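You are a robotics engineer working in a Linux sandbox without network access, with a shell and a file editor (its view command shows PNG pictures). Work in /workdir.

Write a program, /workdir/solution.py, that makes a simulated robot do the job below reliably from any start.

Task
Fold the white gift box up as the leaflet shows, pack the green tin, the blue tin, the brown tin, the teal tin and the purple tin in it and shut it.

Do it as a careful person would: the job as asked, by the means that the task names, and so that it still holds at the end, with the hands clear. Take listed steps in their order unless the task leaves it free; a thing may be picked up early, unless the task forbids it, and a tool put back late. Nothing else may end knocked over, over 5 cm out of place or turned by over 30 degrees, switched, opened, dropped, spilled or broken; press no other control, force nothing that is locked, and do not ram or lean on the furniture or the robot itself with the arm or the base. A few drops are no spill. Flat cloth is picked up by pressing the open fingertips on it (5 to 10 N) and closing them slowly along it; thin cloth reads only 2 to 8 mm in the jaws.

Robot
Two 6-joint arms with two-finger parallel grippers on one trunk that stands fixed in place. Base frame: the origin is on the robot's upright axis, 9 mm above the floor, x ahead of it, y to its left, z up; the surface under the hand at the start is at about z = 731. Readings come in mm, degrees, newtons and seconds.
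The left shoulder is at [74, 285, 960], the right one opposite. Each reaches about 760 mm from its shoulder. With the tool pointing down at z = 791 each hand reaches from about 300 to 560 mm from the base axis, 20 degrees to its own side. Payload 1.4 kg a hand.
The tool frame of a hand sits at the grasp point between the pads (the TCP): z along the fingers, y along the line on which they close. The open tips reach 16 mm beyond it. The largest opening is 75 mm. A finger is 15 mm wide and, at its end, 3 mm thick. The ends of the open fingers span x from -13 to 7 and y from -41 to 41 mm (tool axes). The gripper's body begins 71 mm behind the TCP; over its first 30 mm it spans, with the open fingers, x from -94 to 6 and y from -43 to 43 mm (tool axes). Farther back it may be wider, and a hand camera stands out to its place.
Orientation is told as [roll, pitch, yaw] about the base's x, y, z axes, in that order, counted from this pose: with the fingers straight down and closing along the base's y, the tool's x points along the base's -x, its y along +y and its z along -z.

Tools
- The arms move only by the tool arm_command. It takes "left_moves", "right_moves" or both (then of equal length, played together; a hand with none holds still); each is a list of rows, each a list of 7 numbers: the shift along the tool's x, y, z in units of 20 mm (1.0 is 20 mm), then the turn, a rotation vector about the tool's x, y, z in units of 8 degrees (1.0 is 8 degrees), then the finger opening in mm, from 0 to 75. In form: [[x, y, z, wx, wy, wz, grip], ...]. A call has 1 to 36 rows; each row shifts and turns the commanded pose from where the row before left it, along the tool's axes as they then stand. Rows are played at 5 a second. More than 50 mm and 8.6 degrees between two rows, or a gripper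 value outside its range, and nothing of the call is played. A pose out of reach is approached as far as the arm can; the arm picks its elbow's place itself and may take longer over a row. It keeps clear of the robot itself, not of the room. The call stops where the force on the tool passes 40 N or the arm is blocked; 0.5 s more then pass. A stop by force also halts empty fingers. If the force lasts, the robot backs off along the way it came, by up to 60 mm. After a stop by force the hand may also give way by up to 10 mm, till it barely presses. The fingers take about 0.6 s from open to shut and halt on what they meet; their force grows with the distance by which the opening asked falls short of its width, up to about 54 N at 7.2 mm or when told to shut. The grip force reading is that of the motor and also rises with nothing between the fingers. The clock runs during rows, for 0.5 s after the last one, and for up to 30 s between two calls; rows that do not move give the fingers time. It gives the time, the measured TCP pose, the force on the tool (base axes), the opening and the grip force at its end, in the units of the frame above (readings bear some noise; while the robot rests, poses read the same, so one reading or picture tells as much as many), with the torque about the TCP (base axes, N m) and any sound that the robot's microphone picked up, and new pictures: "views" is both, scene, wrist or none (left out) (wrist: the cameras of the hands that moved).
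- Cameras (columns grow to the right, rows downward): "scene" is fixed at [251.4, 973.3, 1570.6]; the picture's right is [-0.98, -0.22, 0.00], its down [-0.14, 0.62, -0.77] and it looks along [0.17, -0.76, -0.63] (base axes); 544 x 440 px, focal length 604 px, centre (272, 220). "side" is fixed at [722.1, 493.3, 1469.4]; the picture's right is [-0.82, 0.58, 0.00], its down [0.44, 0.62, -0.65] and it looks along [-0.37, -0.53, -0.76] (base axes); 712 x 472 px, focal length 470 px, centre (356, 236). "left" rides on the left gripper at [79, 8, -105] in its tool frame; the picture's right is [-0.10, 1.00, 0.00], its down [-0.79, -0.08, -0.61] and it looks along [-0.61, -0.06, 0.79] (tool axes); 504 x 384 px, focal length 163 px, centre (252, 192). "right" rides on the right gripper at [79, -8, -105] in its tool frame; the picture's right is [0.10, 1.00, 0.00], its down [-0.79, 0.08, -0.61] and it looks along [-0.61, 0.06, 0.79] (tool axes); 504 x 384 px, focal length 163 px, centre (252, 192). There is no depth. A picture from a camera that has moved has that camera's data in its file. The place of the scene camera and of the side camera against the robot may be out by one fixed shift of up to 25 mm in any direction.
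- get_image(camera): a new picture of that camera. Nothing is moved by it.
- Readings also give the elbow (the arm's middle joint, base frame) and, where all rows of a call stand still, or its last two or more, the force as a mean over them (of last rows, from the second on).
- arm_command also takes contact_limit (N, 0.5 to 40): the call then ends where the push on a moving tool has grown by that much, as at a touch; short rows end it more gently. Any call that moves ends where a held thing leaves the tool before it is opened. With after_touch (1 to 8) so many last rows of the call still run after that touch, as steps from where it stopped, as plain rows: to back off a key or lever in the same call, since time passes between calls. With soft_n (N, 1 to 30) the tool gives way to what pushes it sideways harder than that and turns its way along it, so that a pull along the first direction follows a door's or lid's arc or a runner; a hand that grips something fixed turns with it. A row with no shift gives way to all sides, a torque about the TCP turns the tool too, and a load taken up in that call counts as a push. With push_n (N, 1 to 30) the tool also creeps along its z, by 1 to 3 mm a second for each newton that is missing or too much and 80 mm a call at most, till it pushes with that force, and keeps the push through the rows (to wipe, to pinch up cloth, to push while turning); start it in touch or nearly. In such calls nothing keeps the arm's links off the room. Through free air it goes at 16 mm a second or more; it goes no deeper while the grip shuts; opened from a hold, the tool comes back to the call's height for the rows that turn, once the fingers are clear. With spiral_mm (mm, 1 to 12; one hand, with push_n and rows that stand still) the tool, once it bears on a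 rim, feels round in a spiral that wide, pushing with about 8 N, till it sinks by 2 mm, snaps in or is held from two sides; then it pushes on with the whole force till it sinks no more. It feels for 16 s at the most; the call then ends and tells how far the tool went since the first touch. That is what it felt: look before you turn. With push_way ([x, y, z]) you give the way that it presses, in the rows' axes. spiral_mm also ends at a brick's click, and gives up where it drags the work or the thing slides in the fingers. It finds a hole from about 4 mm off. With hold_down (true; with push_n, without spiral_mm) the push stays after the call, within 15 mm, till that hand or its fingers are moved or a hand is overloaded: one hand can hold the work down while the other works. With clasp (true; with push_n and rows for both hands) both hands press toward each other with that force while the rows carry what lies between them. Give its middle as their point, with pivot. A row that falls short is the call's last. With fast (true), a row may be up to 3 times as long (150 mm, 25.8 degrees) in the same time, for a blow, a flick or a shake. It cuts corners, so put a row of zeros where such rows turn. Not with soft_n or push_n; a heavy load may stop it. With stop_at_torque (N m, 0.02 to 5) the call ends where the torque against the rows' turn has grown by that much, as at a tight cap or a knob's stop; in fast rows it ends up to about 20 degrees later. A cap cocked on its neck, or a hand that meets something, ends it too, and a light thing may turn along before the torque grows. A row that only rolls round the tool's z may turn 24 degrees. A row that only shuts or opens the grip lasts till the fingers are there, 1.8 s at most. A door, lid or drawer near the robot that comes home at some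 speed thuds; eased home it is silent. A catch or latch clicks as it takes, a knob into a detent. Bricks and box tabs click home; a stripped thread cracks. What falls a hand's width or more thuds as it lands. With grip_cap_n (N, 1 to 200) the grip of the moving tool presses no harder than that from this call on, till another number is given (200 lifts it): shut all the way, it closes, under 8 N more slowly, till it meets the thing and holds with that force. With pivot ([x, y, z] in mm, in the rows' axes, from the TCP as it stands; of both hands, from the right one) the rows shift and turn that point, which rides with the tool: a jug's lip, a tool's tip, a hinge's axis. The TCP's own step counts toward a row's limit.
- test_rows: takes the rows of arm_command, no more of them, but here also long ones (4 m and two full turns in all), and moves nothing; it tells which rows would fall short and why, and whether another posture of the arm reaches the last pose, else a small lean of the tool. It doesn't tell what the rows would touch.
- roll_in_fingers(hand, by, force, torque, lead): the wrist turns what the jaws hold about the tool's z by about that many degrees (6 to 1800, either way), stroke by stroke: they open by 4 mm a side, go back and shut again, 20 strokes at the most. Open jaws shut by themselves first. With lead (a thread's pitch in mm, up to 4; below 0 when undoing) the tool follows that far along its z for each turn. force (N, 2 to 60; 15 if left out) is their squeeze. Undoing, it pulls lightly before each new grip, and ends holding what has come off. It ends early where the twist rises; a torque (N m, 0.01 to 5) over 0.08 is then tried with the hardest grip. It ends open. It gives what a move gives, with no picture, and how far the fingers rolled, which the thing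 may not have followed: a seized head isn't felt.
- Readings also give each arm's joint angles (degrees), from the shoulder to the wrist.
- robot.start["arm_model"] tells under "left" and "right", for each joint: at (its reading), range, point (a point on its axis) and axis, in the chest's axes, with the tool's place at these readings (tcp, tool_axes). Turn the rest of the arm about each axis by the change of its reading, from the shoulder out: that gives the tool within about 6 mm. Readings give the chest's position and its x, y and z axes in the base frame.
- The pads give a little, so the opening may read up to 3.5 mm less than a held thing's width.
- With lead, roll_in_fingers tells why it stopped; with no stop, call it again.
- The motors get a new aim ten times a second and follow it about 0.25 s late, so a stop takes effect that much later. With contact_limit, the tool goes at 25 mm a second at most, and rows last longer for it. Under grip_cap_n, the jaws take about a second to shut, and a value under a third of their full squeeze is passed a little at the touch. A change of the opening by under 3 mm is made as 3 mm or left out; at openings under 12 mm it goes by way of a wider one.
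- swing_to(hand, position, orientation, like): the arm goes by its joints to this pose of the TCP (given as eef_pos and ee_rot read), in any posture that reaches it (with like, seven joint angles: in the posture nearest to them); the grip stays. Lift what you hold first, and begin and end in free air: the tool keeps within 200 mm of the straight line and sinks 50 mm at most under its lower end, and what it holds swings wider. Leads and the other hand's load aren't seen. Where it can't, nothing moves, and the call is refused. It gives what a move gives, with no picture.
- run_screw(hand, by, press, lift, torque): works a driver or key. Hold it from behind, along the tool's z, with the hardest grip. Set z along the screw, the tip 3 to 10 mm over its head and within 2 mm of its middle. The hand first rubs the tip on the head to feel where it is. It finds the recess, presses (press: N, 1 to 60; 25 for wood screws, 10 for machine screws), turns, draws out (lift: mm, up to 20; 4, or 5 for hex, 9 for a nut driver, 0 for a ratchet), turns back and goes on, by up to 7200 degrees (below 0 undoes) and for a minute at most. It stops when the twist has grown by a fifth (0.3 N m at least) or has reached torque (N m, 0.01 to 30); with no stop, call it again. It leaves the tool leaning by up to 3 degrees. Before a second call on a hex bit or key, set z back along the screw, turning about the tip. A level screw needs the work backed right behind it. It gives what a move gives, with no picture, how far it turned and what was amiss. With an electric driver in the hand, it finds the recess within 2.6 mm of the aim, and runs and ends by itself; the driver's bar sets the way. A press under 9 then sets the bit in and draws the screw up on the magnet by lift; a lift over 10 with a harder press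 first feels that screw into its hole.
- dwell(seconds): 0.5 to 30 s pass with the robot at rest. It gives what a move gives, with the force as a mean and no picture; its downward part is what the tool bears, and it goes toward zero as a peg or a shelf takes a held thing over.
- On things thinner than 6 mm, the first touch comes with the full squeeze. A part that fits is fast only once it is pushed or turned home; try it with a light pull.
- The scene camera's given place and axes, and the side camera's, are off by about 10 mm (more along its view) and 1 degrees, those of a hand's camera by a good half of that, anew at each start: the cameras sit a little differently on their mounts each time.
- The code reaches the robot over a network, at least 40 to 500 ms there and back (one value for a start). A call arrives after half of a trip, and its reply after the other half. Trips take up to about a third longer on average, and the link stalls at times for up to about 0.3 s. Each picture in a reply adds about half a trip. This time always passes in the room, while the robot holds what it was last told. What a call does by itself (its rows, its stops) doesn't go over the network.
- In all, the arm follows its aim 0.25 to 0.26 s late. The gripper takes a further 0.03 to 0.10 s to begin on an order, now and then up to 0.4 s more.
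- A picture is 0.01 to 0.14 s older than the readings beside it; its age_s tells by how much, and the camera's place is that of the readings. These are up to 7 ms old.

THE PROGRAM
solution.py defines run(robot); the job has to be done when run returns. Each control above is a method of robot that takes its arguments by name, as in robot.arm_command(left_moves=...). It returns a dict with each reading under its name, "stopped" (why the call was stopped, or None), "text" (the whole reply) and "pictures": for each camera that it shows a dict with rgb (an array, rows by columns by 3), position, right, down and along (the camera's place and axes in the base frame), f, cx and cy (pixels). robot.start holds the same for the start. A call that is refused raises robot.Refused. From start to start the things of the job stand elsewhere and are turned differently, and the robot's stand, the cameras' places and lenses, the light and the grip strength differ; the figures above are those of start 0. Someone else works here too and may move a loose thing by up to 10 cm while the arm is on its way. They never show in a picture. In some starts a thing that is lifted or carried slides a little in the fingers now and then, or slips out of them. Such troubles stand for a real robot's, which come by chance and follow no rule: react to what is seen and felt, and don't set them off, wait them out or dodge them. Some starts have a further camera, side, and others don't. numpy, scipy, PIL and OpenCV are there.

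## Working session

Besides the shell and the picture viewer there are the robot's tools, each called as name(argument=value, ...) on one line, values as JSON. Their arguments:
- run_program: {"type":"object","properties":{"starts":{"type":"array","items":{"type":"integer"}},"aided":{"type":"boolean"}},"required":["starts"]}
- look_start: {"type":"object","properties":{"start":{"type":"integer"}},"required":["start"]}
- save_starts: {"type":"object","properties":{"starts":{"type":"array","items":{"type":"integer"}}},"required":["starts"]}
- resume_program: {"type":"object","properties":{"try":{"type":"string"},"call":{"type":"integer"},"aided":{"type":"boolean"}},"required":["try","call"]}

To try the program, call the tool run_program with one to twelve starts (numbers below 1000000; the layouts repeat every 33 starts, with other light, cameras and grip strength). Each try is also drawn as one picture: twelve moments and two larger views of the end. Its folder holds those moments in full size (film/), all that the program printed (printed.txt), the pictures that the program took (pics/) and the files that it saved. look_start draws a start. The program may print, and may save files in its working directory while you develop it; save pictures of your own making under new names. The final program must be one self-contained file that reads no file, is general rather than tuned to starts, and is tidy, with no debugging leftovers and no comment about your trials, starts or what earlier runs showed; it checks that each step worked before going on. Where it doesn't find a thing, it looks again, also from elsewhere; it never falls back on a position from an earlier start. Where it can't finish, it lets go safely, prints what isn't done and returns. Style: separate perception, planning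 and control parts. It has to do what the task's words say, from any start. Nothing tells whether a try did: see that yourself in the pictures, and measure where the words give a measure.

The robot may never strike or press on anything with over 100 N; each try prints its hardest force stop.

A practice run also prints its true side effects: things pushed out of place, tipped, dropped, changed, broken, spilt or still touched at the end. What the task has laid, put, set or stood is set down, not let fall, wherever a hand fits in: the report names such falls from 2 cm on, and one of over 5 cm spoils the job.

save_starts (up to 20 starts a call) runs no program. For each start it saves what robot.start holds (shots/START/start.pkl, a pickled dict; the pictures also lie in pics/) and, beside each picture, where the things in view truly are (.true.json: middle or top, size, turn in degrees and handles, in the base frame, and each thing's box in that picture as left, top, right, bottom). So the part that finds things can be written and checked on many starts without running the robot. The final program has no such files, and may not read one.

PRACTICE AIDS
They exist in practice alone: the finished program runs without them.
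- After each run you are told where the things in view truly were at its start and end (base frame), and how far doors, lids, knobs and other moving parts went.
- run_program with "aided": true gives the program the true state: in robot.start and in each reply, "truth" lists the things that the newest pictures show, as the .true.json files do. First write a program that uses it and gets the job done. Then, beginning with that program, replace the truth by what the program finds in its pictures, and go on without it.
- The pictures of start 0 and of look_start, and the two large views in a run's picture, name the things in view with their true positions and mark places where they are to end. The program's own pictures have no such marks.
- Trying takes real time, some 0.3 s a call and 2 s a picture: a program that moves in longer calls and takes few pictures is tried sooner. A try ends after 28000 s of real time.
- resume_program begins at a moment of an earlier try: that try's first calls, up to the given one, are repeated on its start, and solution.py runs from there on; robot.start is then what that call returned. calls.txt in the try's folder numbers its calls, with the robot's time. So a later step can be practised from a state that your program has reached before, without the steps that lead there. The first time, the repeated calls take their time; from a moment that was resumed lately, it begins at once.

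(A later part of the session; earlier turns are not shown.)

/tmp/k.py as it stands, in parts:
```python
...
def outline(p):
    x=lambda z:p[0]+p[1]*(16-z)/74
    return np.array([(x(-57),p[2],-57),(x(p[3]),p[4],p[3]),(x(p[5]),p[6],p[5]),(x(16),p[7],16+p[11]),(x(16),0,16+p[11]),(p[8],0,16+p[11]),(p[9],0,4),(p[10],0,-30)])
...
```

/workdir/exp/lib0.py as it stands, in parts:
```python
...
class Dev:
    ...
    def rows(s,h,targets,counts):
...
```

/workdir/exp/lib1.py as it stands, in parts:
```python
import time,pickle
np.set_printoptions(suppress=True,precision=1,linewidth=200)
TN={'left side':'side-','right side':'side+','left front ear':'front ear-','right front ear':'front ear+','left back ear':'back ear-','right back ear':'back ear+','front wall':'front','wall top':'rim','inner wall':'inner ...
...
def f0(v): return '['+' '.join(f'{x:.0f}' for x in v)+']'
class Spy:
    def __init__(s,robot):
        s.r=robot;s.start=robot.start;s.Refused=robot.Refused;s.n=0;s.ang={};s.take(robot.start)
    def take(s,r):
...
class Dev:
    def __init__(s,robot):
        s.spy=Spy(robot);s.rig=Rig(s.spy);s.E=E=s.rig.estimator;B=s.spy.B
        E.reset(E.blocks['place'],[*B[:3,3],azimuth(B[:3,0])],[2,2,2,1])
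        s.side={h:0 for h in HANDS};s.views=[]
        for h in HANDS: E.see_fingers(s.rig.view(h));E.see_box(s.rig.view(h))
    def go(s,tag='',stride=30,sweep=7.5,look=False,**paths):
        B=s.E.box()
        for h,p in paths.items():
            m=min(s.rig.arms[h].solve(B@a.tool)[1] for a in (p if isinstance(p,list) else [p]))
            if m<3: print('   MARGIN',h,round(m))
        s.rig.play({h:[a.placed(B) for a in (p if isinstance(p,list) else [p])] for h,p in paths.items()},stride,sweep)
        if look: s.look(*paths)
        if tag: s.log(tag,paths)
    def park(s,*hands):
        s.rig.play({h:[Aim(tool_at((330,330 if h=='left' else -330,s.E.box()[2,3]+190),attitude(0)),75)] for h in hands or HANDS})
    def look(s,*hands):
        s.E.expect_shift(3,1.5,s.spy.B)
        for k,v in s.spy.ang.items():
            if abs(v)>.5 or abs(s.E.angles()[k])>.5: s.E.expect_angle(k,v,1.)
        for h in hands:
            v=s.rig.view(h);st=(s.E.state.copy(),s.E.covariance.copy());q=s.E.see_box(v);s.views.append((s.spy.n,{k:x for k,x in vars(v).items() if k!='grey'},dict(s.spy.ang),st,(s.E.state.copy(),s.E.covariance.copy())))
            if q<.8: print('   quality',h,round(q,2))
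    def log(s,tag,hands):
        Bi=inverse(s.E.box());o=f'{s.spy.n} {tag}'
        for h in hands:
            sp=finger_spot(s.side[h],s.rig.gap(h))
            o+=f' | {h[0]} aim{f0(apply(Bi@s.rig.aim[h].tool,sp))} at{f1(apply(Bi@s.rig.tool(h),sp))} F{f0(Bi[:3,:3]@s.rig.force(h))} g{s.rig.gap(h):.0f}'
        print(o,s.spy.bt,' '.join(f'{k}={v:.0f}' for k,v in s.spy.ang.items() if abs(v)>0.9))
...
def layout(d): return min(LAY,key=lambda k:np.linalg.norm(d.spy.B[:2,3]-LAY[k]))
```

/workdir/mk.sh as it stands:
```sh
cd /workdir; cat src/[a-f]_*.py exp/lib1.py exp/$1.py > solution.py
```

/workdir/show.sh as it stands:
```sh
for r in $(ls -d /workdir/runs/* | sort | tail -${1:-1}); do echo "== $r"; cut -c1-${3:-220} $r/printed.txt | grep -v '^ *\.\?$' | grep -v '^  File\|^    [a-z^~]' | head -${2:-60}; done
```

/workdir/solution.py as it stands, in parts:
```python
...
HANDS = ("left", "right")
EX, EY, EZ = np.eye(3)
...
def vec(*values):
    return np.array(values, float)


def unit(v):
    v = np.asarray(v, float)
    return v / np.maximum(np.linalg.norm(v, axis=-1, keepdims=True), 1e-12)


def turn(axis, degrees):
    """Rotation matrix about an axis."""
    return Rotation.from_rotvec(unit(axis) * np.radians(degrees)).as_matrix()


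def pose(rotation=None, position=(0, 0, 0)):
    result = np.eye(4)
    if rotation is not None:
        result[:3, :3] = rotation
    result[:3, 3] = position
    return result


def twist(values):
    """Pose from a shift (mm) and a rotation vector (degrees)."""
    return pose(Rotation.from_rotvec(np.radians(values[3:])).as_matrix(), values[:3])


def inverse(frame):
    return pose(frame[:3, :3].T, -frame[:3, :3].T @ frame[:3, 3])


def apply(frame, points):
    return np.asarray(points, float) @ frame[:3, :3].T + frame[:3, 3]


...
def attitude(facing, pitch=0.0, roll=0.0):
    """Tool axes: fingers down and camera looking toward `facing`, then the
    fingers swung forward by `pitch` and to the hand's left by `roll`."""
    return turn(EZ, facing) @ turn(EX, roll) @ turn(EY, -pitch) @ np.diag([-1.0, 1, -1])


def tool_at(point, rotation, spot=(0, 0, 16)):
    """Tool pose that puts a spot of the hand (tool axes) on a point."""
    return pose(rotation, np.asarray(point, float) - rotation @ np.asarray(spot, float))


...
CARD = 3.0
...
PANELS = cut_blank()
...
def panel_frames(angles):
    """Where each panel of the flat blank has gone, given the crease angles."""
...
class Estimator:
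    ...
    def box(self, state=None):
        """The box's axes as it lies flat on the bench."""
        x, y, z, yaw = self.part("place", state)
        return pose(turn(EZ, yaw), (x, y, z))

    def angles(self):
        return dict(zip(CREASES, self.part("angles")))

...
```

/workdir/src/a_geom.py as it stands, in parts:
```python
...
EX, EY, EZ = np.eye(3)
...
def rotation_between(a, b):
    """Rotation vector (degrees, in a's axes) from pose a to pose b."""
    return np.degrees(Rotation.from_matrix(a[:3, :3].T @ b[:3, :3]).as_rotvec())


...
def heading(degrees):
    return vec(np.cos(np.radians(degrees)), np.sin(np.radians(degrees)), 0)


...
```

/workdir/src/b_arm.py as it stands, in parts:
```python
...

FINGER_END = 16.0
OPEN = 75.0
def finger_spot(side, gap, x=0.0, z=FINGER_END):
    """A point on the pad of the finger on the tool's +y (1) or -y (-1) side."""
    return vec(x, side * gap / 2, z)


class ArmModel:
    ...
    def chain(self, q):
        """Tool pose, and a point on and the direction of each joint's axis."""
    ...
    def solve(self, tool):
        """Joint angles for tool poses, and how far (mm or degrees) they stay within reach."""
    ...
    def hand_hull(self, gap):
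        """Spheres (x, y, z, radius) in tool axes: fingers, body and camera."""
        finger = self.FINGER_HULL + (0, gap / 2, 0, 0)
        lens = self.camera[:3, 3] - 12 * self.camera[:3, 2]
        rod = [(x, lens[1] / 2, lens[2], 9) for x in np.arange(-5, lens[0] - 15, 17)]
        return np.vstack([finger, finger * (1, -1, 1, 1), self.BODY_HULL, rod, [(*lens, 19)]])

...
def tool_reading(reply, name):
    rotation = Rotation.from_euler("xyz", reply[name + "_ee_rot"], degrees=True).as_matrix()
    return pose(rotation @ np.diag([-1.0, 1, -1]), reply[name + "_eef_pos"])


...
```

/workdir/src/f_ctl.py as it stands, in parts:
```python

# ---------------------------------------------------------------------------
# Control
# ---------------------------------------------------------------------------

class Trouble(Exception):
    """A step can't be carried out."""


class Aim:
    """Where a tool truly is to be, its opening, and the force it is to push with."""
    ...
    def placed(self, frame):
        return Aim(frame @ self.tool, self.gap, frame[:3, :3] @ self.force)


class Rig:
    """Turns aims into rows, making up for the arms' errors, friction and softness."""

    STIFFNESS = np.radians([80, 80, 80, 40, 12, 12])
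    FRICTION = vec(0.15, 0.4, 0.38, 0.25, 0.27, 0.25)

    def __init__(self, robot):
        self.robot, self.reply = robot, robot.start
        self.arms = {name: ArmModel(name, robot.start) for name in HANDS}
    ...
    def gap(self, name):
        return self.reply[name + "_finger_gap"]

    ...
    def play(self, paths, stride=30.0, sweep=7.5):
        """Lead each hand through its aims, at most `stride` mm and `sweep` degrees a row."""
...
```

View /workdir/runs/011_start13/film.png

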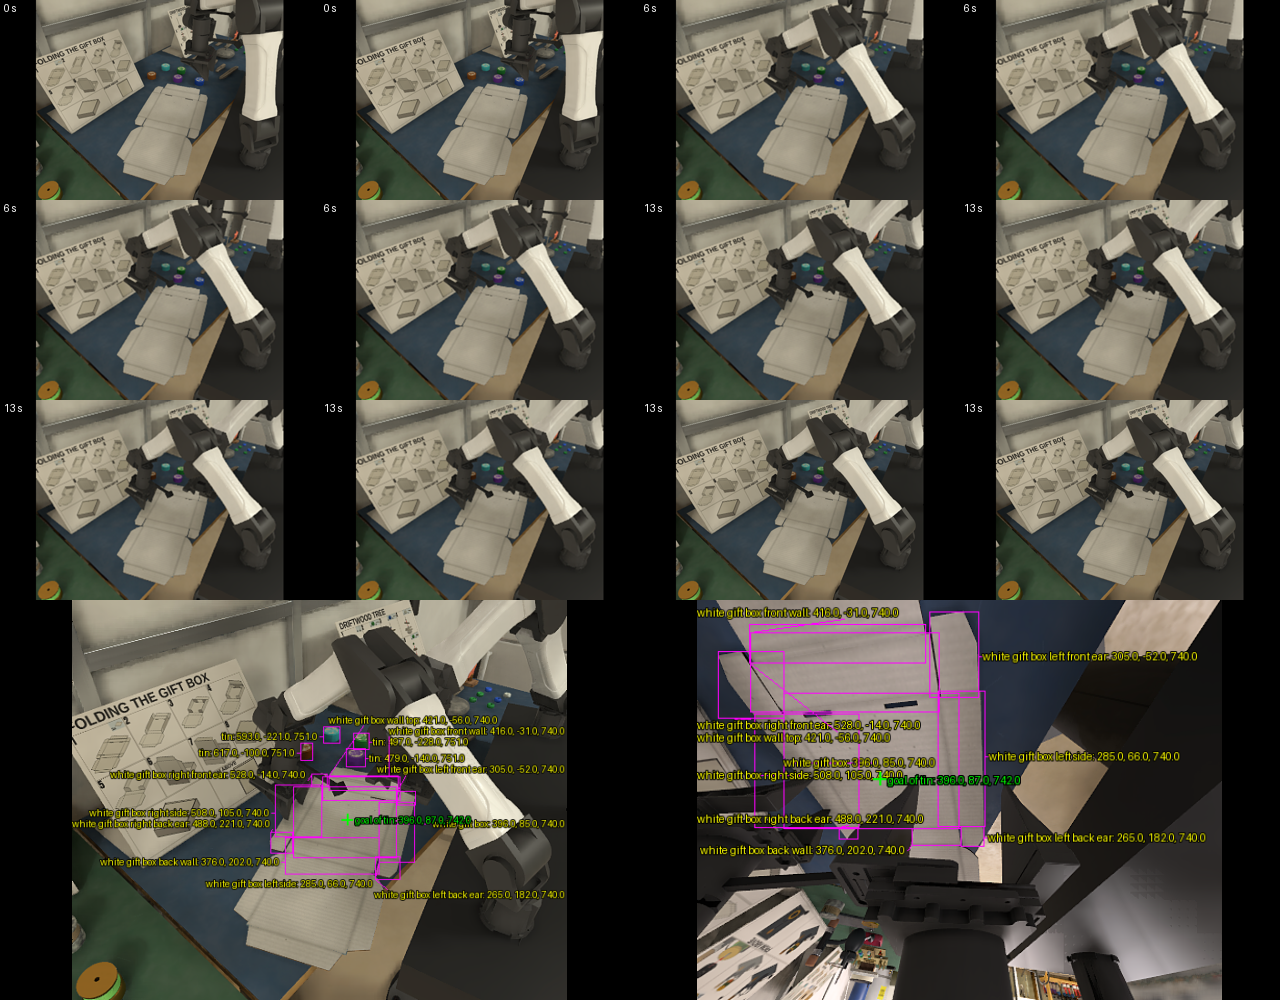

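```bash
cd /workdir && python3 - <<'EOF'
s=open('src/b_arm.py').read()
s=s.replace("FINGER_END = 16.0","FINGER_END = 17.7")
open('src/b_arm.py','w').write(s)
s=open('src/f_ctl.py').read()
i=s.index("class Trouble");j=s.index("class Rig:")
moved=s[i:j];s=s[:i]+s[j:]
open('src/f_ctl.py','w').write(s)
open('src/e_plan.py','w').write('''

# ---------------------------------------------------------------------------
# Planning
# ---------------------------------------------------------------------------

'''+moved+'''class Mark:
    """One moment of a stroke, in box axes: a spot of the hand lies on a point, the hand is swung
    from the attitude that the planner picks for the stroke, and some creases have new angles."""

    def __init__(self, point, spot, gap, force=(0, 0, 0), swing=None, angles=None):
        self.point, self.spot, self.gap, self.force = np.asarray(point, float), np.asarray(spot, float), gap, force
        self.swing = np.eye(3) if swing is None else swing
        self.angles = angles or {}

    def tools(self, attitudes):
        tools = np.zeros(attitudes.shape[:-2] + (4, 4))
        tools[..., :3, :3] = self.swing @ attitudes
        tools[..., :3, 3] = self.point - tools[..., :3, :3] @ self.spot
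        tools[..., 3, 3] = 1
        return tools

    def aim(self, attitude):
        return Aim(self.tools(attitude), self.gap, self.force)


class Option:
    """One way to make a stroke: its marks, the attitudes to choose from (with what each costs),
    and the panels that the fingers may come close to."""

    def __init__(self, hand, marks, attitudes, touching, cost=0.0, **details):
        self.hand, self.marks, self.touching, self.details = hand, marks, touching, details
        self.attitudes, self.costs = attitudes[0], attitudes[1] + cost


def attitudes(facings, pitches, rolls, cost=lambda facing, pitch, roll: 0.0):
    grid = [(facing, pitch, roll) for facing in facings for pitch in pitches for roll in rolls]
    turns = Rotation.from_euler("ZXY", [(facing, roll, -pitch) for facing, pitch, roll in grid], degrees=True)
    return turns.as_matrix() @ np.diag([-1.0, 1, -1]), np.array([cost(*angles) for angles in grid])


def block_distance(points, low, high):
    return np.linalg.norm(np.maximum(0, np.maximum(low - points, points - high)), axis=-1)


def sphere_gaps(centres, radii, others):
    """Least gap between each set of spheres and the other spheres (x, y, z, radius)."""
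    if not len(others):
        return np.full(centres.shape[:-2], 1e3)
    squares = (centres ** 2).sum(-1)[..., None] - 2 * centres @ others[:, :3].T + (others[:, :3] ** 2).sum(1)
    return (np.sqrt(np.maximum(squares, 0)) - radii[:, None] - others[:, 3]).min((-1, -2))


class Planner:
    """Picks hand attitudes and ways that stay in reach and clear of the robot, the room and the box."""

    TRUNK = [(vec(-130, -370, 855), vec(130, 370, 922)), (vec(-70, -70, 0), vec(70, 70, 1500)),
             (vec(5, 245, 900), vec(115, 355, 1010)), (vec(5, -355, 900), vec(115, -245, 1010))]

    def __init__(self, arms, box, angles, clutter, screen):
        self.arms, self.box, self.angles, self.clutter, self.screen = arms, box, angles, clutter, screen

    def spheres(self, hand, tool, gap):
        return np.column_stack(self.arms[hand].hull(tool, gap))

    def clearances(self, hand, tools, gap, angles=None, touching=(), others=()):
        """How far (mm) tool poses stay from each kind of hindrance."""
        arm = self.arms[hand]
        centres, radii = arm.hull(tools, gap)
        depth = arm.hand_hull(gap)[:, 2]
        near, near_radii = centres[:, :len(depth)], radii[:len(depth)]
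        bulky = depth < (-35 if touching else 50)
        frames, to_box = panel_frames({**self.angles, **(angles or {})}), np.full(len(tools), 1e3)
        for name, panel in PANELS.items():
            local = apply(inverse(self.box @ frames[name]), centres)
            gaps = block_distance(local, panel.outline.min(0), panel.outline.max(0)) - radii - CARD / 2
            if name in touching:
                gaps[:, np.flatnonzero(~bulky)] = 1e3
            to_box = np.minimum(to_box, gaps.min(1))
        own = np.linalg.norm(near[:, :, None] - centres[:, None, -4:], axis=-1) - near_radii[:, None] - radii[-4:]
        return {"reach": arm.solve(tools)[1] - 4, "box": to_box,
                "bench": (near[..., 2] - near_radii)[:, bulky].min(1) - self.box[2, 3] - 2,
                "trunk": np.minimum(own.min((1, 2)), np.min(
                    [(block_distance(near, *block) - near_radii).min(1) for block in self.TRUNK], 0)) - 12,
                "things": sphere_gaps(near, near_radii, self.clutter) - 2,
                "screen": (self.screen(centres) - radii).min(1) - 5,
                "other arm": sphere_gaps(centres, radii, others) - 12}

    @staticmethod
    def strain(clearances):
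        """A cost that grows as clearances shrink, and steeply where they are used up."""
        scales = {"reach": 6, "box": 4, "bench": 4, "trunk": 10, "things": 6, "screen": 10, "other arm": 14}
        return sum(np.exp(-np.maximum(gap, 0) / scales[kind]) + np.maximum(-gap, 0) for kind, gap in clearances.items())

    def rank(self, options, others=None, keep=40):
        """The best choices of option and attitude, cheapest first."""
        choices = []
        for option in options:
            hand, costs = option.hand, option.costs.astype(float)
            tools = np.array([self.box @ mark.tools(option.attitudes) for mark in option.marks])
            alive = np.flatnonzero(self.arms[hand].solve(tools)[1].min(0) > 2)
            least = {}
            for mark, at_mark in zip(option.marks, tools):
                if len(alive):
                    here = self.clearances(hand, at_mark[alive], mark.gap, mark.angles, option.touching,
                                           (others or {}).get(hand, ()))
                    fair = np.min(list(here.values()), 0) > -6
                    least = {kind: np.minimum(gap, least.get(kind, gap))[fair] for kind, gap in here.items()}
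                    alive = alive[fair]
            if len(alive):
                total = costs[alive] + self.strain(least)
                choices += [SimpleNamespace(hand=hand, attitude=option.attitudes[alive[k]], cost=total[k],
                                            marks=option.marks, tools=tools[:, alive[k]],
                                            least={kind: gap[k] for kind, gap in least.items()}, **option.details)
                            for k in np.argsort(total)[:keep]]
        return sorted(choices, key=lambda choice: choice.cost)

    def swept(self, choice):
        return np.vstack([self.spheres(choice.hand, tool, mark.gap) for tool, mark in zip(choice.tools, choice.marks)])

    def best(self, options, others=None):
        choices = self.rank(options, others, keep=1)
        if not choices:
            raise Trouble("no hand can get there")
        return choices[0]

    def best_pair(self, options, helpers):
        """The cheapest pair of a stroke and a helping pose of the other hand that keep clear of each other."""
        helping = self.rank(helpers)
        helping = {hand: [choice for choice in helping if choice.hand != hand][:600] for hand in HANDS}
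        hulls = {hand: np.array([self.spheres(c.hand, c.tools[-1], c.marks[-1].gap) for c in helping[hand]])
                 for hand in HANDS}
        best = (np.inf, None, None)
        for choice in self.rank(options, keep=12)[:80]:
            if not helping[choice.hand] or choice.cost + helping[choice.hand][0].cost > best[0] - 0.05:
                continue
            hull = hulls[choice.hand]
            gaps = np.min([sphere_gaps(hull[..., :3], hull[0, :, 3], self.spheres(choice.hand, tool, mark.gap))
                           for tool, mark in zip(choice.tools, choice.marks)], 0) - 12
            total = choice.cost + self.strain({"other arm": gaps}) + [c.cost for c in helping[choice.hand]]
            if total.min() < best[0]:
                choice.least["other arm"] = gaps[total.argmin()]
                best = (total.min(), choice, helping[choice.hand][total.argmin()])
        if best[0] > 14:
            raise Trouble("the two hands can't get there together")
        return best[1:]

    def way(self, hand, start, goal, gap, others):
        """Tool poses along a clear way between two poses, straight in joint space between a few corners."""
        arm, random = self.arms[hand], np.random.default_rng(0)
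        first, last = arm.solve(start)[0], arm.solve(goal)[0]

        def rate(corners):
            corners = [first, *corners, last]
            joints = np.vstack([np.linspace(a, b, int(np.abs((b - a) * (1, 1, 1, 0.6, 0.5, 0.3)).max() / 1.5) + 2)[1:]
                                for a, b in zip(corners, corners[1:])])
            tools = arm.chain(joints)[0]
            gone = np.cumsum(np.linalg.norm(np.diff(np.vstack([first, joints]), axis=0), axis=1))
            room = np.minimum(14, 1.5 * np.minimum(gone, gone[-1] - gone))
            gaps = self.clearances(hand, tools, gap, others=others)
            short = sum(np.maximum(0, np.minimum(ends[kind][(gone > gone[-1] / 2) * 1], 0) * (1 - room / 14)
                                   + room * (kind != "reach") - gaps[kind]) for kind in gaps)
            return short.max() + 0.1 * short.mean() + gone[-1] / 60, short.max(), corners[1:-1], tools

        def raised(tool, height):
            return np.clip(arm.solve(pose(None, (0, 0, height)) @ tool)[0], *inside)

        ends = self.clearances(hand, np.array([start, goal]), gap, others=others)
        inside = arm.limits[:, 0] + 6, arm.limits[:, 1] - 6
        best = rate([])
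        if best[1] > 1:
            top = max(start[2, 3], goal[2, 3])
            best = min([best] + [rate([raised(start, level - start[2, 3]), raised(goal, level - goal[2, 3])])
                                 for level in top + vec(0, 30, 70, 130)], key=lambda rated: rated[0])
        for attempt in range(400):
            if best[1] < 2 + attempt / 50:
                return best[3]
            corners = best[2] or [first + (last - first) * share for share in (0.3, 0.7)]
            size = random.choice([3, 8, 20]) * vec(1, 1, 1, 1.3, 1.3, 2)
            shared = random.normal(size=6) * size
            best = min(best, rate([np.clip(corner + shared * random.integers(2) + 0.5 * random.normal(size=6) * size,
                                           *inside) for corner in corners]), key=lambda rated: rated[0])
        raise Trouble(f"the {hand} hand has no clear way")
''')
s=open('exp/lib1.py').read()
s=s.replace("""    def park(s,*hands):
        s.rig.play({h:[Aim(tool_at((330,330 if h=='left' else -330,s.E.box()[2,3]+190),attitude(0)),75)] for h in hands or HANDS})
""","""    def planner(s):
        n=s.B0[:3,:3]@unit(vec(1,0,-.6));o=apply(s.B0,(235,0,0))
        return Planner(s.rig.arms,s.E.box(),s.E.angles(),np.array([[*c,29] for c in s.spy.tins]).reshape(-1,4),lambda p:(o-p)@n)
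    def others(s):
        P=s.planner();return {h:P.spheres(o,s.rig.tool(o),s.rig.gap(o)) for h,o in (HANDS,HANDS[::-1])}
    def travel(s,h,aim):
        t=s.planner().way(h,s.rig.aim[h].tool,aim.tool,max(aim.gap,s.rig.aim[h].gap),s.others()[h])
        s.rig.play({h:[Aim(x,aim.gap) for x in t[2::3]]+[aim]})
    def park(s,*hands):
        for h in hands or HANDS: s.travel(h,Aim(tool_at((330,330 if h=='left' else -330,s.E.box()[2,3]+190),attitude(0)),75))
    def to(s,c,mark,tag='',look=True):
        s.travel(c.hand,mark.aim(c.attitude).placed(s.E.box()))
        if look: s.look(c.hand)
        if tag: s.log(tag,[c.hand])
    def do(s,c,marks,tag='',**kw):
        s.side[c.hand]=np.sign(marks[-1].spot[1])
        s.go(tag,**kw,**{c.hand:[m.aim(c.attitude) for m in marks]})
""")
s=s.replace("s.side={h:0 for h in HANDS};s.views=[]","s.side={h:0 for h in HANDS};s.views=[];s.B0=B\n        if DRY: return")
s=s.replace("s.n=0;s.ang={};","s.n=0;s.ang={};s.tins=[t['centre'] for t in robot.start.get('truth',[]) if t['name']=='tin'];")
s=s.replace("        for h in hands:\n            v=s.rig.view","        for h in hands if not DRY else []:\n            v=s.rig.view")
s=s.replace("import time,pickle","import time,pickle\nDRY=False")
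s+='''def tell(*cs):
    for c in cs:
        e=Rotation.from_matrix(c.attitude@np.diag([-1.,1,-1])).as_euler('ZXY',degrees=True)
        print('   plan',c.hand,'fpr',f0([e[0],-e[2],e[1]]),'at',f0(c.marks[-1].point),f'cost {c.cost:.2f}',' '.join(f'{k}={v:.0f}' for k,v in c.least.items() if v<25))
'''
open('exp/lib1.py','w').write(s)
open('dry.py','w').write('''import sys,pickle,json,glob,time,os
src=open('/workdir/solution.py').read();exec(compile(src,'solution.py','exec'));DRY=True
class Fake:
    Refused=RuntimeError
    def __init__(s,n):
        s.start=pickle.load(open(f'/workdir/shots/{n}/start.pkl','rb'))
        s.start['truth']=json.load(open(glob.glob(f'/workdir/shots/{n}/pics/*side.true.json')[0]))['things']
        s.r={k:v for k,v in s.start.items() if k!='pictures'};s.r.update(text='time_s',stopped=None)
    def arm_command(s,**kw):
        s.r=dict(s.r)
        for h in HANDS:
            T=tool_reading(s.r,h)
            for row in kw.get(h+'_moves',[]):
                T=T@twist(np.r_[np.multiply(row[:3],20),np.multiply(row[3:6],8)]);s.r[h+'_finger_gap']=row[6]
            s.r[h+'_eef_pos']=T[:3,3];s.r[h+'_ee_rot']=Rotation.from_matrix(T[:3,:3]@np.diag([-1.,1,-1])).as_euler('xyz',degrees=True)
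        return s.r
    def dwell(s,**k): return s.r
    get_image=dwell
os.chdir('/tmp')
if '-q' in sys.argv: Dev.log=lambda *a:None
for n in [a for a in sys.argv[1:] if a[0]!='-']:
    t=time.time();print('== dry',n);exp(Dev(Fake(int(n))));print('time',round(time.time()-t,1))
''')
EOF
cat > exp/e5.py <<'EOF'
def holds(points,angles,gap=60,hands=HANDS,touch=('floor',)):
    att=attitudes(range(-120,121,20),(0,15,30),(0,),lambda f,p,r:0)
    return [Option(h,[Mark((*p,3),(5,0,FINGER_END),gap,angles=a) for a in angles],att,touch,p=p) for h in hands for p in points]
def hold(d,c,F):
    m=c.marks[-1]
    d.to(c,Mark(m.point+(0,0,20),m.spot,m.gap))
    d.do(c,[Mark(m.point,m.spot,m.gap)]+[Mark(m.point,m.spot,m.gap,(0,0,-F*k)) for k in (.3,.6,1,1)],'hold',stride=5)
def unhold(d,c):
    m=c.marks[-1]
    d.do(c,[Mark(m.point,m.spot,m.gap),Mark(m.point+(0,0,40),m.spot,m.gap)],'free',stride=8,look=True)
def exp(d):
    rig=d.rig
    d.park()
    if layout(d) in (13,29): return overhang(d)
    roll,N={0:(5,4),5:(5,3),20:(5,5)}[layout(d)]
    def lift(Y,side,r,th,n=0,up=0,h=0):
        u=vec(-np.cos(np.radians(th)),0,np.sin(np.radians(th)))
        return Mark(vec(91.5,Y,h)+r*u,finger_spot(side,75),75,-n*u+(0,0,up),turn(EY,-min(th,15)))
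    opts=[Option(h,[lift(Y,s,227,th) for th in (0,20,40)],attitudes([90*s],(0,5),[-s*roll]),list(PANELS),Y=Y,s=s) for h,s in (('left',-1),('right',1)) for Y in (-20,0,20,40)]
    c,hc=d.planner().best_pair(opts,holds([(113,y) for y in (-20,0,20,40)],[{}],40,touch=list(PANELS)));tell(c,hc)
    hold(d,hc,12)
    F=lambda *a,**k:lift(c.Y,c.s,*a,**k)
    d.to(c,F(236,0,h=20),'over')
    d.do(c,[F(235,0)]+[F(235,0,up=-3)]*2,'down',stride=4)
    d.do(c,[F(227,0,0,up=-2)]+[F(227,0,N,up=-2)]*2,'in',stride=3)
    for th in (2,5,10,20,30,40,30,20,10,5):
        d.do(c,[F(227,th,N,up=.5)],f't{th}',stride=8,look=th in(10,45))
    d.do(c,[F(250,5,h=30)],'off')
    unhold(d,hc)
def overhang(d):
    rig=d.rig
    att=attitudes(range(-120,121,20),(0,),(0,))
    M=lambda x,z=3,F=0:Mark((x,70,z),(0,0,FINGER_END),70,(0,0,-F))
    c=d.planner().best([Option(h,[M(20),M(-10)],att,list(PANELS)) for h in HANDS],d.others());tell(c)
    d.to(c,M(20,20));d.do(c,[M(20),M(20,3,6),M(20,3,6)],'press',stride=5)
    for x in (10,0,-10,-20):
        d.do(c,[M(x,3,6)],'drag',stride=5)
        if apply(inverse(d.B0),d.spy.B[:3,3])[0]<-22: break
    d.do(c,[M(x+5,3,0),M(x+5,40)],'up',look=True);d.park(c.hand)
    def lift(Y,side,r,th,h=0):
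        u=vec(-np.cos(np.radians(th)),0,np.sin(np.radians(th)));w=vec(-u[2],0,u[0])
        return Mark(vec(-91.5,Y,1.5+h)+r*u+1.5*w,finger_spot(side,60),60,swing=turn(EY,max(th-50,0)*.6),angles={'side-':th})
    opts=[Option(h,[lift(Y,s,35,th) for th in (0,45,90,120)]+[lift(Y,s,60,0,-8)],attitudes([90*s],(0,10,20),[-s*35]),list(PANELS),Y=Y,s=s) for h,s in (('left',-1),('right',1)) for Y in (-40,-20,0,20,40)]
    c,hc=d.planner().best_pair(opts,holds([(x,y) for x in(-40,-10,20,50) for y in (-60,-30,0,30,60)],[{'side-':120}],40));tell(c,hc)
    hold(d,hc,12)
    F=lambda *a,**k:lift(c.Y,c.s,*a,**k)
    d.to(c,F(58,0,h=25),'over')
    d.do(c,[F(56,0,-9)],'down',stride=6,look=True)
    d.do(c,[F(35,0,-9)],'under',stride=6)
    for th in (0,10,20,30,20,10,0,30,45,60,50,40,30,20,10,60,75,90,80,70,60,50,40,30,90,105,120,90,70,50):
        d.do(c,[F(35,th)],f'th{th}',stride=4,look=th in(120,))
    rig.robot.dwell(seconds=20);d.log('wait',[c.hand])
EOF
./mk.sh e5; python3 dry.py -q 0 5 20 13
```

```text
== dry 0
   plan left fpr [-90 -0 5] at [-82 40 146] cost 0.20 trunk=16
   plan right fpr [100 15 0] at [113 -20 3] cost 0.00 
time 0.4
== dry 5
   plan left fpr [-90 5 5] at [-82 20 146] cost 0.00 
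   plan right fpr [100 30 0] at [113 -20 3] cost 0.01 
time 0.3
== dry 20
   plan right fpr [90 5 -5] at [-82 -20 146] cost 0.02 
   plan left fpr [-100 30 -0] at [113 40 3] cost 0.00 
time 0.3
== dry 13
   plan left fpr [-100 -0 0] at [-10 70 3] cost 0.00 
   plan right fpr [90 20 -35] at [-152 -40 -8] cost 3.58 bench=21 trunk=-3 other arm=18
   plan left fpr [-0 -0 0] at [50 60 3] cost 0.06 box=12
time 1.0
```

```bash
cd /workdir && sed -i 's/for y in (-20,0,20,40)\],\[{}\],40,/for y in (-20,0,20,40)],[{}],22,/; s/holds(\[(113,y)/holds([(116,y)/' exp/e5.py && ./mk.sh e5
```

```text
(no output)
```

run_program(starts=[13,5,20], aided=true)

```text
start 13: the program ran to its end; ended at 20 s after 12 calls; force stops 0; side effects: none; picture: runs/012_start13/film.png
truly, at the start (base frame, mm): white gift box middle [396.0, 85.0, 740.0], turned 10.0 degrees; tin middle [497.0, -228.0, 751.0], turned 92.0 degrees; white gift box inside top [396.0, 87.0, 741.0], turned 10.0 degrees; tin middle [368.0, -167.0, 751.0], turned 95.0 degrees; tin middle [617.0, -100.0, 751.0], turned 101.0 degrees; tin middle [593.0, -221.0, 751.0], turned 12.0 degrees; tin middle [479.0, -140.0, 751.0], turned -96.0 degrees; white gift box left side middle [285.0, 66.0, 740.0], turned to 0.0 degrees (shut 90.0, open 0.0); driftwood stick middle [373.0, -360.0, 747.0], turned -100.0 degrees; white gift box left front ear middle [305.0, -52.0, 740.0], turned to 0.0 degrees (shut 90.0, open 0.0); driftwood stick middle [309.0, -372.0, 747.0], turned -104.0 degrees; white gift box left back ear middle [265.0, 182.0, 740.0], turned to 0.0 degrees (shut 90.0, open 0.0); driftwood stick middle [253.0, -344.0, 747.0], turned -105.0 degrees; driftwood stick middle [424.0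, -407.0, 747.0], turned -108.0 degrees; driftwood stick middle [487.0, -401.0, 747.0], turned -101.0 degrees; white gift box front wall middle [416.0, -31.0, 740.0], turned to -0.0 degrees (shut 90.0, open 0.0)
truly, at the end (base frame, mm): white gift box middle [378.0, 82.0, 740.0], turned 10.0 degrees; tin middle [497.0, -228.0, 751.0], turned 92.0 degrees; white gift box inside top [377.0, 83.0, 742.0], turned 10.0 degrees; tin middle [368.0, -167.0, 751.0], turned 95.0 degrees; tin middle [617.0, -100.0, 751.0], turned 101.0 degrees; tin middle [593.0, -221.0, 751.0], turned 12.0 degrees; tin middle [479.0, -140.0, 751.0], turned -96.0 degrees; driftwood stick middle [309.0, -372.0, 747.0], turned -104.0 degrees; driftwood stick middle [373.0, -360.0, 747.0], turned -100.0 degrees; white gift box lid middle [339.0, 310.0, 740.0], turned to 0.0 degrees (shut 90.0, open 0.0); driftwood stick middle [253.0, -344.0, 747.0], turned -105.0 degrees; white gift box lid flap middle [321.0, 417.0, 740.0], turned to 0.0 degrees (shut 90.0, open 0.0); white gift box right lid wing middle [441.0, 330.0, 740.0], turned to 0.0 degrees (shut 90.0, open 0.0); driftwood stick middle [424.0, -407.0, 747.0], turned -108.0 degrees; white gift box left lid wing middle [236.0, 295.0, 740.0], turned to 0.0 degrees (shut 90.0, open 0.0); white gift box back wall middle [358.0, 198.0, 740.0], turned to -0.0 degrees (shut 90.0, open 0.0)
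truly, parts that move: white gift box left side turns from 90 (shut) to 0 (open) degrees: 0 at the start, 0 to 0 on the way, 0 at the end; white gift box left front ear turns from 90 (shut) to 0 (open) degrees: 0 at the start, 0 to 0 on the way, 0 at the end; white gift box left back ear turns from 90 (shut) to 0 (open) degrees: 0 at the start, 0 to 0 on the way, 0 at the end; white gift box front wall turns from 90 (shut) to 0 (open) degrees: -0 at the start, -0 to -0 on the way, 0 at the end; white gift box lid turns from 90 (shut) to 0 (open) degrees: 0 at the start, 0 to 0 on the way, 0 at the end; white gift box left lid wing turns from 90 (shut) to 0 (open) degrees: 0 at the start, 0 to 0 on the way, 0 at the end; white gift box lid flap turns from 90 (shut) to 0 (open) degrees: 0 at the start, 0 to 0 on the way, 0 at the end; white gift box right lid wing turns from 90 (shut) to 0 (open) degrees: 0 at the start, 0 to 0 on the way, 0 at the end
                                                                                                                                                                                                                                                                                                                                                                                                                                                                                                                                                                                                                                                                                                                                                                                                                                                                                                                                                                                                                                                                                                                                                                                                                                                                                                                                                                                                                                                                                          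                                                                                                                                                                                                                                                                                                                                                                                                                                                                                                                                                                                                                                                                                                                                                                                                                                                                                                                                                                                                                                                                                                        .

start 5: the program ran to its end; ended at 41 s after 24 calls; force stops 0; side effects: none; picture: runs/012_start5/film.png
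truly, at the start (base frame, mm): white gift box middle [378.0, 47.0, 739.0], turned -2.0 degrees; tin middle [264.0, -175.0, 750.0], turned 125.0 degrees; white gift box inside top [378.0, 49.0, 740.0], turned -2.0 degrees; tin middle [385.0, -234.0, 750.0], turned 14.0 degrees; tin middle [685.0, -129.0, 750.0], turned 140.0 degrees; tin middle [490.0, -208.0, 750.0], turned -169.0 degrees; tin middle [610.0, -216.0, 750.0], turned -102.0 degrees; white gift box left side middle [265.0, 51.0, 739.0], turned to 0.0 degrees (shut 90.0, open 0.0); white gift box left front ear middle [262.0, -69.0, 739.0], turned to 0.0 degrees (shut 90.0, open 0.0); white gift box left back ear middle [269.0, 169.0, 739.0], turned to 0.0 degrees (shut 90.0, open 0.0); white gift box front wall middle [375.0, -71.0, 739.0], turned to -0.0 degrees (shut 90.0, open 0.0); white gift box inner wall middle [373.0, -120.0, 739.0], turned to 0.0 degrees (shut 90.0, open 0.0); white gift box wall top middle [374.0, -96.0, 739.0], turned to 0.0 degrees (shut 90.0, open 0.0); white gift box back wall middle [382.0, 166.0, 739.0], turned to -0.0 degrees (shut 90.0, open 0.0); white gift box right side middle [491.0, 44.0, 739.0], turned to 0.0 degrees (shut 90.0, open 0.0); driftwood stick middle [289.0, -392.0, 746.0], turned -97.0 degrees
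truly, at the end (base frame, mm): white gift box middle [378.0, 47.0, 739.0], turned -2.0 degrees; tin middle [264.0, -175.0, 750.0], turned 125.0 degrees; white gift box inside top [378.0, 49.0, 740.0], turned -2.0 degrees; tin middle [385.0, -234.0, 750.0], turned 14.0 degrees; tin middle [685.0, -129.0, 750.0], turned 140.0 degrees; tin middle [490.0, -208.0, 750.0], turned -169.0 degrees; tin middle [610.0, -216.0, 750.0], turned -102.0 degrees; white gift box right side middle [492.0, 44.0, 739.0], turned to -0.0 degrees (shut 90.0, open 0.0); white gift box left side middle [265.0, 51.0, 739.0], turned to 0.4 degrees (shut 90.0, open 0.0); white gift box right front ear middle [487.0, -77.0, 739.0], turned to 0.0 degrees (shut 90.0, open 0.0); white gift box left back ear middle [269.0, 169.0, 739.0], turned to -0.0 degrees (shut 90.0, open 0.0); white gift box right back ear middle [495.0, 161.0, 739.0], turned to 0.0 degrees (shut 90.0, open 0.0); white gift box left front ear middle [262.0, -69.0, 739.0], turned to -0.0 degrees (shut 90.0, open 0.0); white gift box front wall middle [375.0, -71.0, 739.0], turned to 0.3 degrees (shut 90.0, open 0.0); white gift box back wall middle [382.0, 166.0, 739.0], turned to -0.0 degrees (shut 90.0, open 0.0); white gift box wall top middle [374.0, -96.0, 739.0], turned to -0.0 degrees (shut 90.0, open 0.0)
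truly, parts that move: white gift box left side turns from 90 (shut) to 0 (open) degrees: 0 at the start, 0 to 0.4 on the way, 0.4 at the end; white gift box left front ear turns from 90 (shut) to 0 (open) degrees: 0 at the start, 0 to 0 on the way, -0 at the end; white gift box left back ear turns from 90 (shut) to 0 (open) degrees: 0 at the start, 0 to 0 on the way, -0 at the end; white gift box front wall turns from 90 (shut) to 0 (open) degrees: -0 at the start, -0 to 0.3 on the way, 0.3 at the end; white gift box inner wall turns from 90 (shut) to 0 (open) degrees: 0 at the start, 0 to 0 on the way, -0 at the end; white gift box wall top turns from 90 (shut) to 0 (open) degrees: 0 at the start, 0 to 0 on the way, -0 at the end; white gift box back wall turns from 90 (shut) to 0 (open) degrees: -0 at the start, -0 to 0.6 on the way, -0 at the end; white gift box right side turns from 90 (shut) to 0 (open) degrees: 0 at the start, 0 to 1.6 on the way, -0 at the end
                                                                                                                                                                                                                                                                                                                                                                                                                                                                                                                                                                                                                                                                                                                                                                                                                                                                                                                                                                                                                                                                                                                                                                                                                                                                                                                                                                                                                                                                        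                                                                                                                                                                                                                                                                                                                                                                                                                                                                                                                                                                                                                                                                                                                                                                                                                                                                                                                                                                                                                                                                                                                          .

start 20: the program ran to its end; ended at 20 s after 8 calls; force stops 0; side effects: glass box right side is still touched; picture: runs/012_start20/film.png
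truly, at the start (base frame, mm): white gift box middle [362.0, 14.0, 748.0], turned 16.0 degrees; tin middle [401.0, -287.0, 759.0], turned -101.0 degrees; white gift box inside top [361.0, 16.0, 749.0], turned 16.0 degrees; tin middle [213.0, -246.0, 759.0], turned -81.0 degrees; tin middle [291.0, -235.0, 759.0], turned -1.0 degrees; tin middle [599.0, -340.0, 759.0], turned -48.0 degrees; tin middle [499.0, -232.0, 759.0], turned 147.0 degrees; white gift box left side middle [253.0, -18.0, 748.0], turned to 0.0 degrees (shut 90.0, open 0.0); white gift box left back ear middle [220.0, 95.0, 748.0], turned to 0.0 degrees (shut 90.0, open 0.0); white gift box back wall middle [329.0, 127.0, 748.0], turned to -0.0 degrees (shut 90.0, open 0.0); white gift box left front ear middle [287.0, -133.0, 748.0], turned to 0.0 degrees (shut 90.0, open 0.0); white gift box front wall middle [395.0, -100.0, 748.0], turned to -0.0 degrees (shut 90.0, open 0.0); white gift box wall top middle [402.0, -123.0, 748.0], turned to 0.0 degrees (shut 90.0, open 0.0); white gift box right side middle [470.0, 46.0, 748.0], turned to 0.0 degrees (shut 90.0, open 0.0); white gift box inner wall middle [409.0, -147.0, 748.0], turned to 0.0 degrees (shut 90.0, open 0.0); white gift box left lid wing middle [196.0, 209.0, 748.0], turned to 0.0 degrees (shut 90.0, open 0.0)
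truly, at the end (base frame, mm): white gift box middle [362.0, 14.0, 748.0], turned 16.0 degrees; tin middle [401.0, -287.0, 759.0], turned -101.0 degrees; white gift box inside top [361.0, 16.0, 749.0], turned 16.0 degrees; tin middle [213.0, -246.0, 759.0], turned -81.0 degrees; tin middle [291.0, -235.0, 759.0], turned -1.0 degrees; tin middle [599.0, -340.0, 759.0], turned -48.0 degrees; tin middle [499.0, -232.0, 759.0], turned 147.0 degrees; white gift box left side middle [253.0, -18.0, 748.0], turned to -0.0 degrees (shut 90.0, open 0.0); white gift box right side middle [471.0, 46.0, 748.0], turned to -0.0 degrees (shut 90.0, open 0.0); white gift box right back ear middle [437.0, 159.0, 748.0], turned to 0.0 degrees (shut 90.0, open 0.0); white gift box left front ear middle [287.0, -133.0, 748.0], turned to -0.0 degrees (shut 90.0, open 0.0); white gift box back wall middle [329.0, 127.0, 748.0], turned to 0.0 degrees (shut 90.0, open 0.0); white gift box left back ear middle [220.0, 95.0, 748.0], turned to 0.0 degrees (shut 90.0, open 0.0); white gift box front wall middle [395.0, -100.0, 748.0], turned to -0.0 degrees (shut 90.0, open 0.0); white gift box wall top middle [402.0, -123.0, 748.0], turned to -0.0 degrees (shut 90.0, open 0.0); white gift box right front ear middle [504.0, -70.0, 748.0], turned to 0.0 degrees (shut 90.0, open 0.0)
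truly, parts that move: white gift box left side turns from 90 (shut) to 0 (open) degrees: 0 at the start, 0 to 0 on the way, -0 at the end; white gift box left back ear turns from 90 (shut) to 0 (open) degrees: 0 at the start, 0 to 0 on the way, 0 at the end; white gift box back wall turns from 90 (shut) to 0 (open) degrees: -0 at the start, -0 to -0 on the way, 0 at the end; white gift box left front ear turns from 90 (shut) to 0 (open) degrees: 0 at the start, 0 to 0 on the way, -0 at the end; white gift box front wall turns from 90 (shut) to 0 (open) degrees: -0 at the start, -0 to -0 on the way, -0 at the end; white gift box wall top turns from 90 (shut) to 0 (open) degrees: 0 at the start, 0 to 0 on the way, -0 at the end; white gift box right side turns from 90 (shut) to 0 (open) degrees: 0 at the start, 0 to 0 on the way, -0 at the end; white gift box inner wall turns from 90 (shut) to 0 (open) degrees: 0 at the start, 0 to 0 on the way, 0 at the end
                                                                                                                                                                                                                                                                                                                                                                                                                                                                                                                                                                                                                                                                                                                                                                                                                                                                                                                                                                                                                                                                                                                                                                                                                                                                                                                                                                                                                                                                                   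                                                                                                                                                                                                                                                                                                                                                                                                                                                                                                                                                                                                                                                                                                                                                                                                                                                                                                                                                                                                                                                                                                               .
```

```bash
cd /workdir && ./show.sh 3
```

```text
== /workdir/runs/012_start13
   plan left fpr [-100 -0 0] at [-10 70 3] cost 0.00 
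5 press | l aim[20 70 3] at[18.3 71.5 3.3] F[-3 1 8] g70 [396 85 740 10 0] 
6 drag | l aim[10 70 3] at[16.8 69.5 4.1] F[4 -1 5] g70 [396 85 740 10 0] 
7 drag | l aim[-0 70 3] at[10.5 68.2 4.5] F[4 1 3] g70 [392 84 740 10 0] 
8 drag | l aim[-10 70 3] at[2.0 67.4 4.8] F[3 -1 7] g70 [386 83 740 10 0] 
9 drag | l aim[-20 70 3] at[-9.3 67.2 4.8] F[2 -0 6] g70 [378 82 740 10 0] 
11 up | l aim[3 70 40] at[6.0 72.1 40.6] F[1 0 -1] g70 [378 82 740 10 0] 
Traceback (most recent call last):
<run_path>.Trouble: the two hands can't get there together
== /workdir/runs/012_start20
   plan right fpr [90 5 -5] at [-82 -20 146] cost 0.01 
   plan left fpr [-100 30 -0] at [116 40 3] cost 0.00 
5 hold | l aim[115 36 5] at[114.8 39.2 3.9] F[-2 1 14] g22 [362 14 748 16 0] 
7 over | r aim[-103 -21 23] at[-102.3 -26.0 22.4] F[3 2 1] g75 [362 14 748 16 0] 
   !! 8 ["right hand out of reach, approached as far as the arm can: row 6 (row 6: the arm would meet the robot's body; short by 3.0 mm and 0.0 degrees)"]
Traceback (most recent call last):
<run_path>.Trouble: a pose was out of reach
== /workdir/runs/012_start5
   plan left fpr [-90 5 5] at [-82 20 146] cost 0.00 
   plan right fpr [100 30 0] at [116 -20 3] cost 0.01 
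5 hold | r aim[115 -16 5] at[111.9 -15.7 2.7] F[2 -1 15] g22 [378 47 739 -2 0] 
7 over | l aim[-108 22 24] at[-112.8 24.5 23.6] F[0 1 0] g75 [378 47 739 -2 0] 
8 down | l aim[-143 20 0] at[-145.9 21.4 1.3] F[-0 -1 5] g75 [378 47 739 -2 0] 
9 in | l aim[-135 20 0] at[-132.8 21.3 1.7] F[-1 -1 2] g75 [378 47 739 -2 0] 
10 t2 | l aim[-135 20 8] at[-133.0 21.0 9.3] F[0 -0 -3] g75 [378 47 741 -2 2] side+=2
11 t5 | l aim[-135 20 20] at[-127.4 22.3 22.7] F[2 -3 -1] g75 [378 47 739 -2 0] 
13 t10 | l aim[-133 19 40] at[-121.5 21.5 42.7] F[-0 -0 -1] g75 [378 47 739 -2 0] 
14 t20 | l aim[-122 20 78] at[-111.2 18.5 81.8] F[-2 2 0] g75 [378 47 739 -2 0] 
15 t30 | l aim[-105 20 114] at[-97.5 20.0 115.5] F[1 -4 -1] g75 [378 47 739 -2 0] 
16 t40 | l aim[-82 20 146] at[-76.8 20.5 146.7] F[-3 2 -0] g75 [378 47 739 -2 0] 
17 t30 | l aim[-105 20 114] at[-99.5 22.6 114.7] F[1 -1 0] g75 [378 47 739 -2 0] 
18 t20 | l aim[-122 20 78] at[-112.9 22.3 80.0] F[0 0 1] g75 [378 47 739 -2 0] 
20 t10 | l aim[-133 19 39] at[-123.7 21.0 42.1] F[-0 0 2] g75 [378 47 739 -2 0] 
21 t5 | l aim[-135 20 20] at[-119.5 17.1 24.6] F[-1 1 1] g75 [378 47 739 -2 0] 
22 off | l aim[-157 20 52] at[-155.8 21.1 52.7] F[-1 1 -1] g75 [378 47 739 -2 0] 
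24 free | r aim[117 -15 46] at[115.8 -13.4 44.8] F[6 3 -2] g22 [378 47 739 -2 0] 
```

```bash
cd /workdir && cat > exp/e6.py <<'EOF'
def exp(d):
    rig=d.rig;rng=np.random.default_rng(1);out=[]
    d.park();z0=d.E.box()[2,3]
    def probe(h,T,dirn,gap,kind,step=6):
        here=rig.commanded[h];up=T.copy();up[2,3]=max(T[2,3],z0+150)
        Ts=[up]+[pose(None,dirn*step*k)@T for k in range(34)];rows=[]
        for there in Ts:
            rows.append([*(apply(inverse(here),there[:3,3])/20).tolist(),*(rotation_between(here,there)/8).tolist(),gap]);here=there
        try: t=rig.robot.r.test_rows(**{h+'_moves':rows})['text']
        except Exception as e: t='ERR '+str(e)
        o=[x for x in HANDS if x!=h][0]
        out.append((kind,h,Ts,gap,t,tool_reading(rig.reply,o),rig.gap(o)))
    n=0
    while n<220:
        h=HANDS[n%2];s=1 if h=='left' else -1
        R=attitude(-s*rng.uniform(-40,150),rng.uniform(-25,45),rng.uniform(-55,55))
        T=tool_at((330,s*rng.uniform(-130,330),z0+rng.choice([0,20,60,120,200])),R)
        if rig.arms[h].solve(T)[1]<3 or rig.arms[h].solve(pose(None,(-120,0,0))@T)[1]<3: continue
        probe(h,T,-EX,float(rng.choice([0,75])),'body');n+=1
    for p,R in (((380,60),attitude(-60,20)),((330,0),attitude(-100,0,20)),((430,40),attitude(0,30,-20))):
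        d.travel('left',Aim(tool_at((*p,z0+30),R),30))
        n=0
        while n<50:
            R=attitude(rng.uniform(-40,150),rng.uniform(-25,45),rng.uniform(-45,45));u=heading(rng.uniform(30,150))
            T=tool_at(vec(*p,z0+rng.choice([10,50,130]))-270*u,R)
            if rig.arms['right'].solve(T)[1]<3 or rig.arms['right'].solve(pose(None,200*u)@T)[1]<3: continue
            probe('right',T,u,float(rng.choice([0,75])),'arm',8);n+=1
    pickle.dump(out,open('probes.pkl','wb'))
    for o in out[:3]+out[-3:]: print(o[4][:600])
EOF
./mk.sh e6
```

```text
(no output)
```

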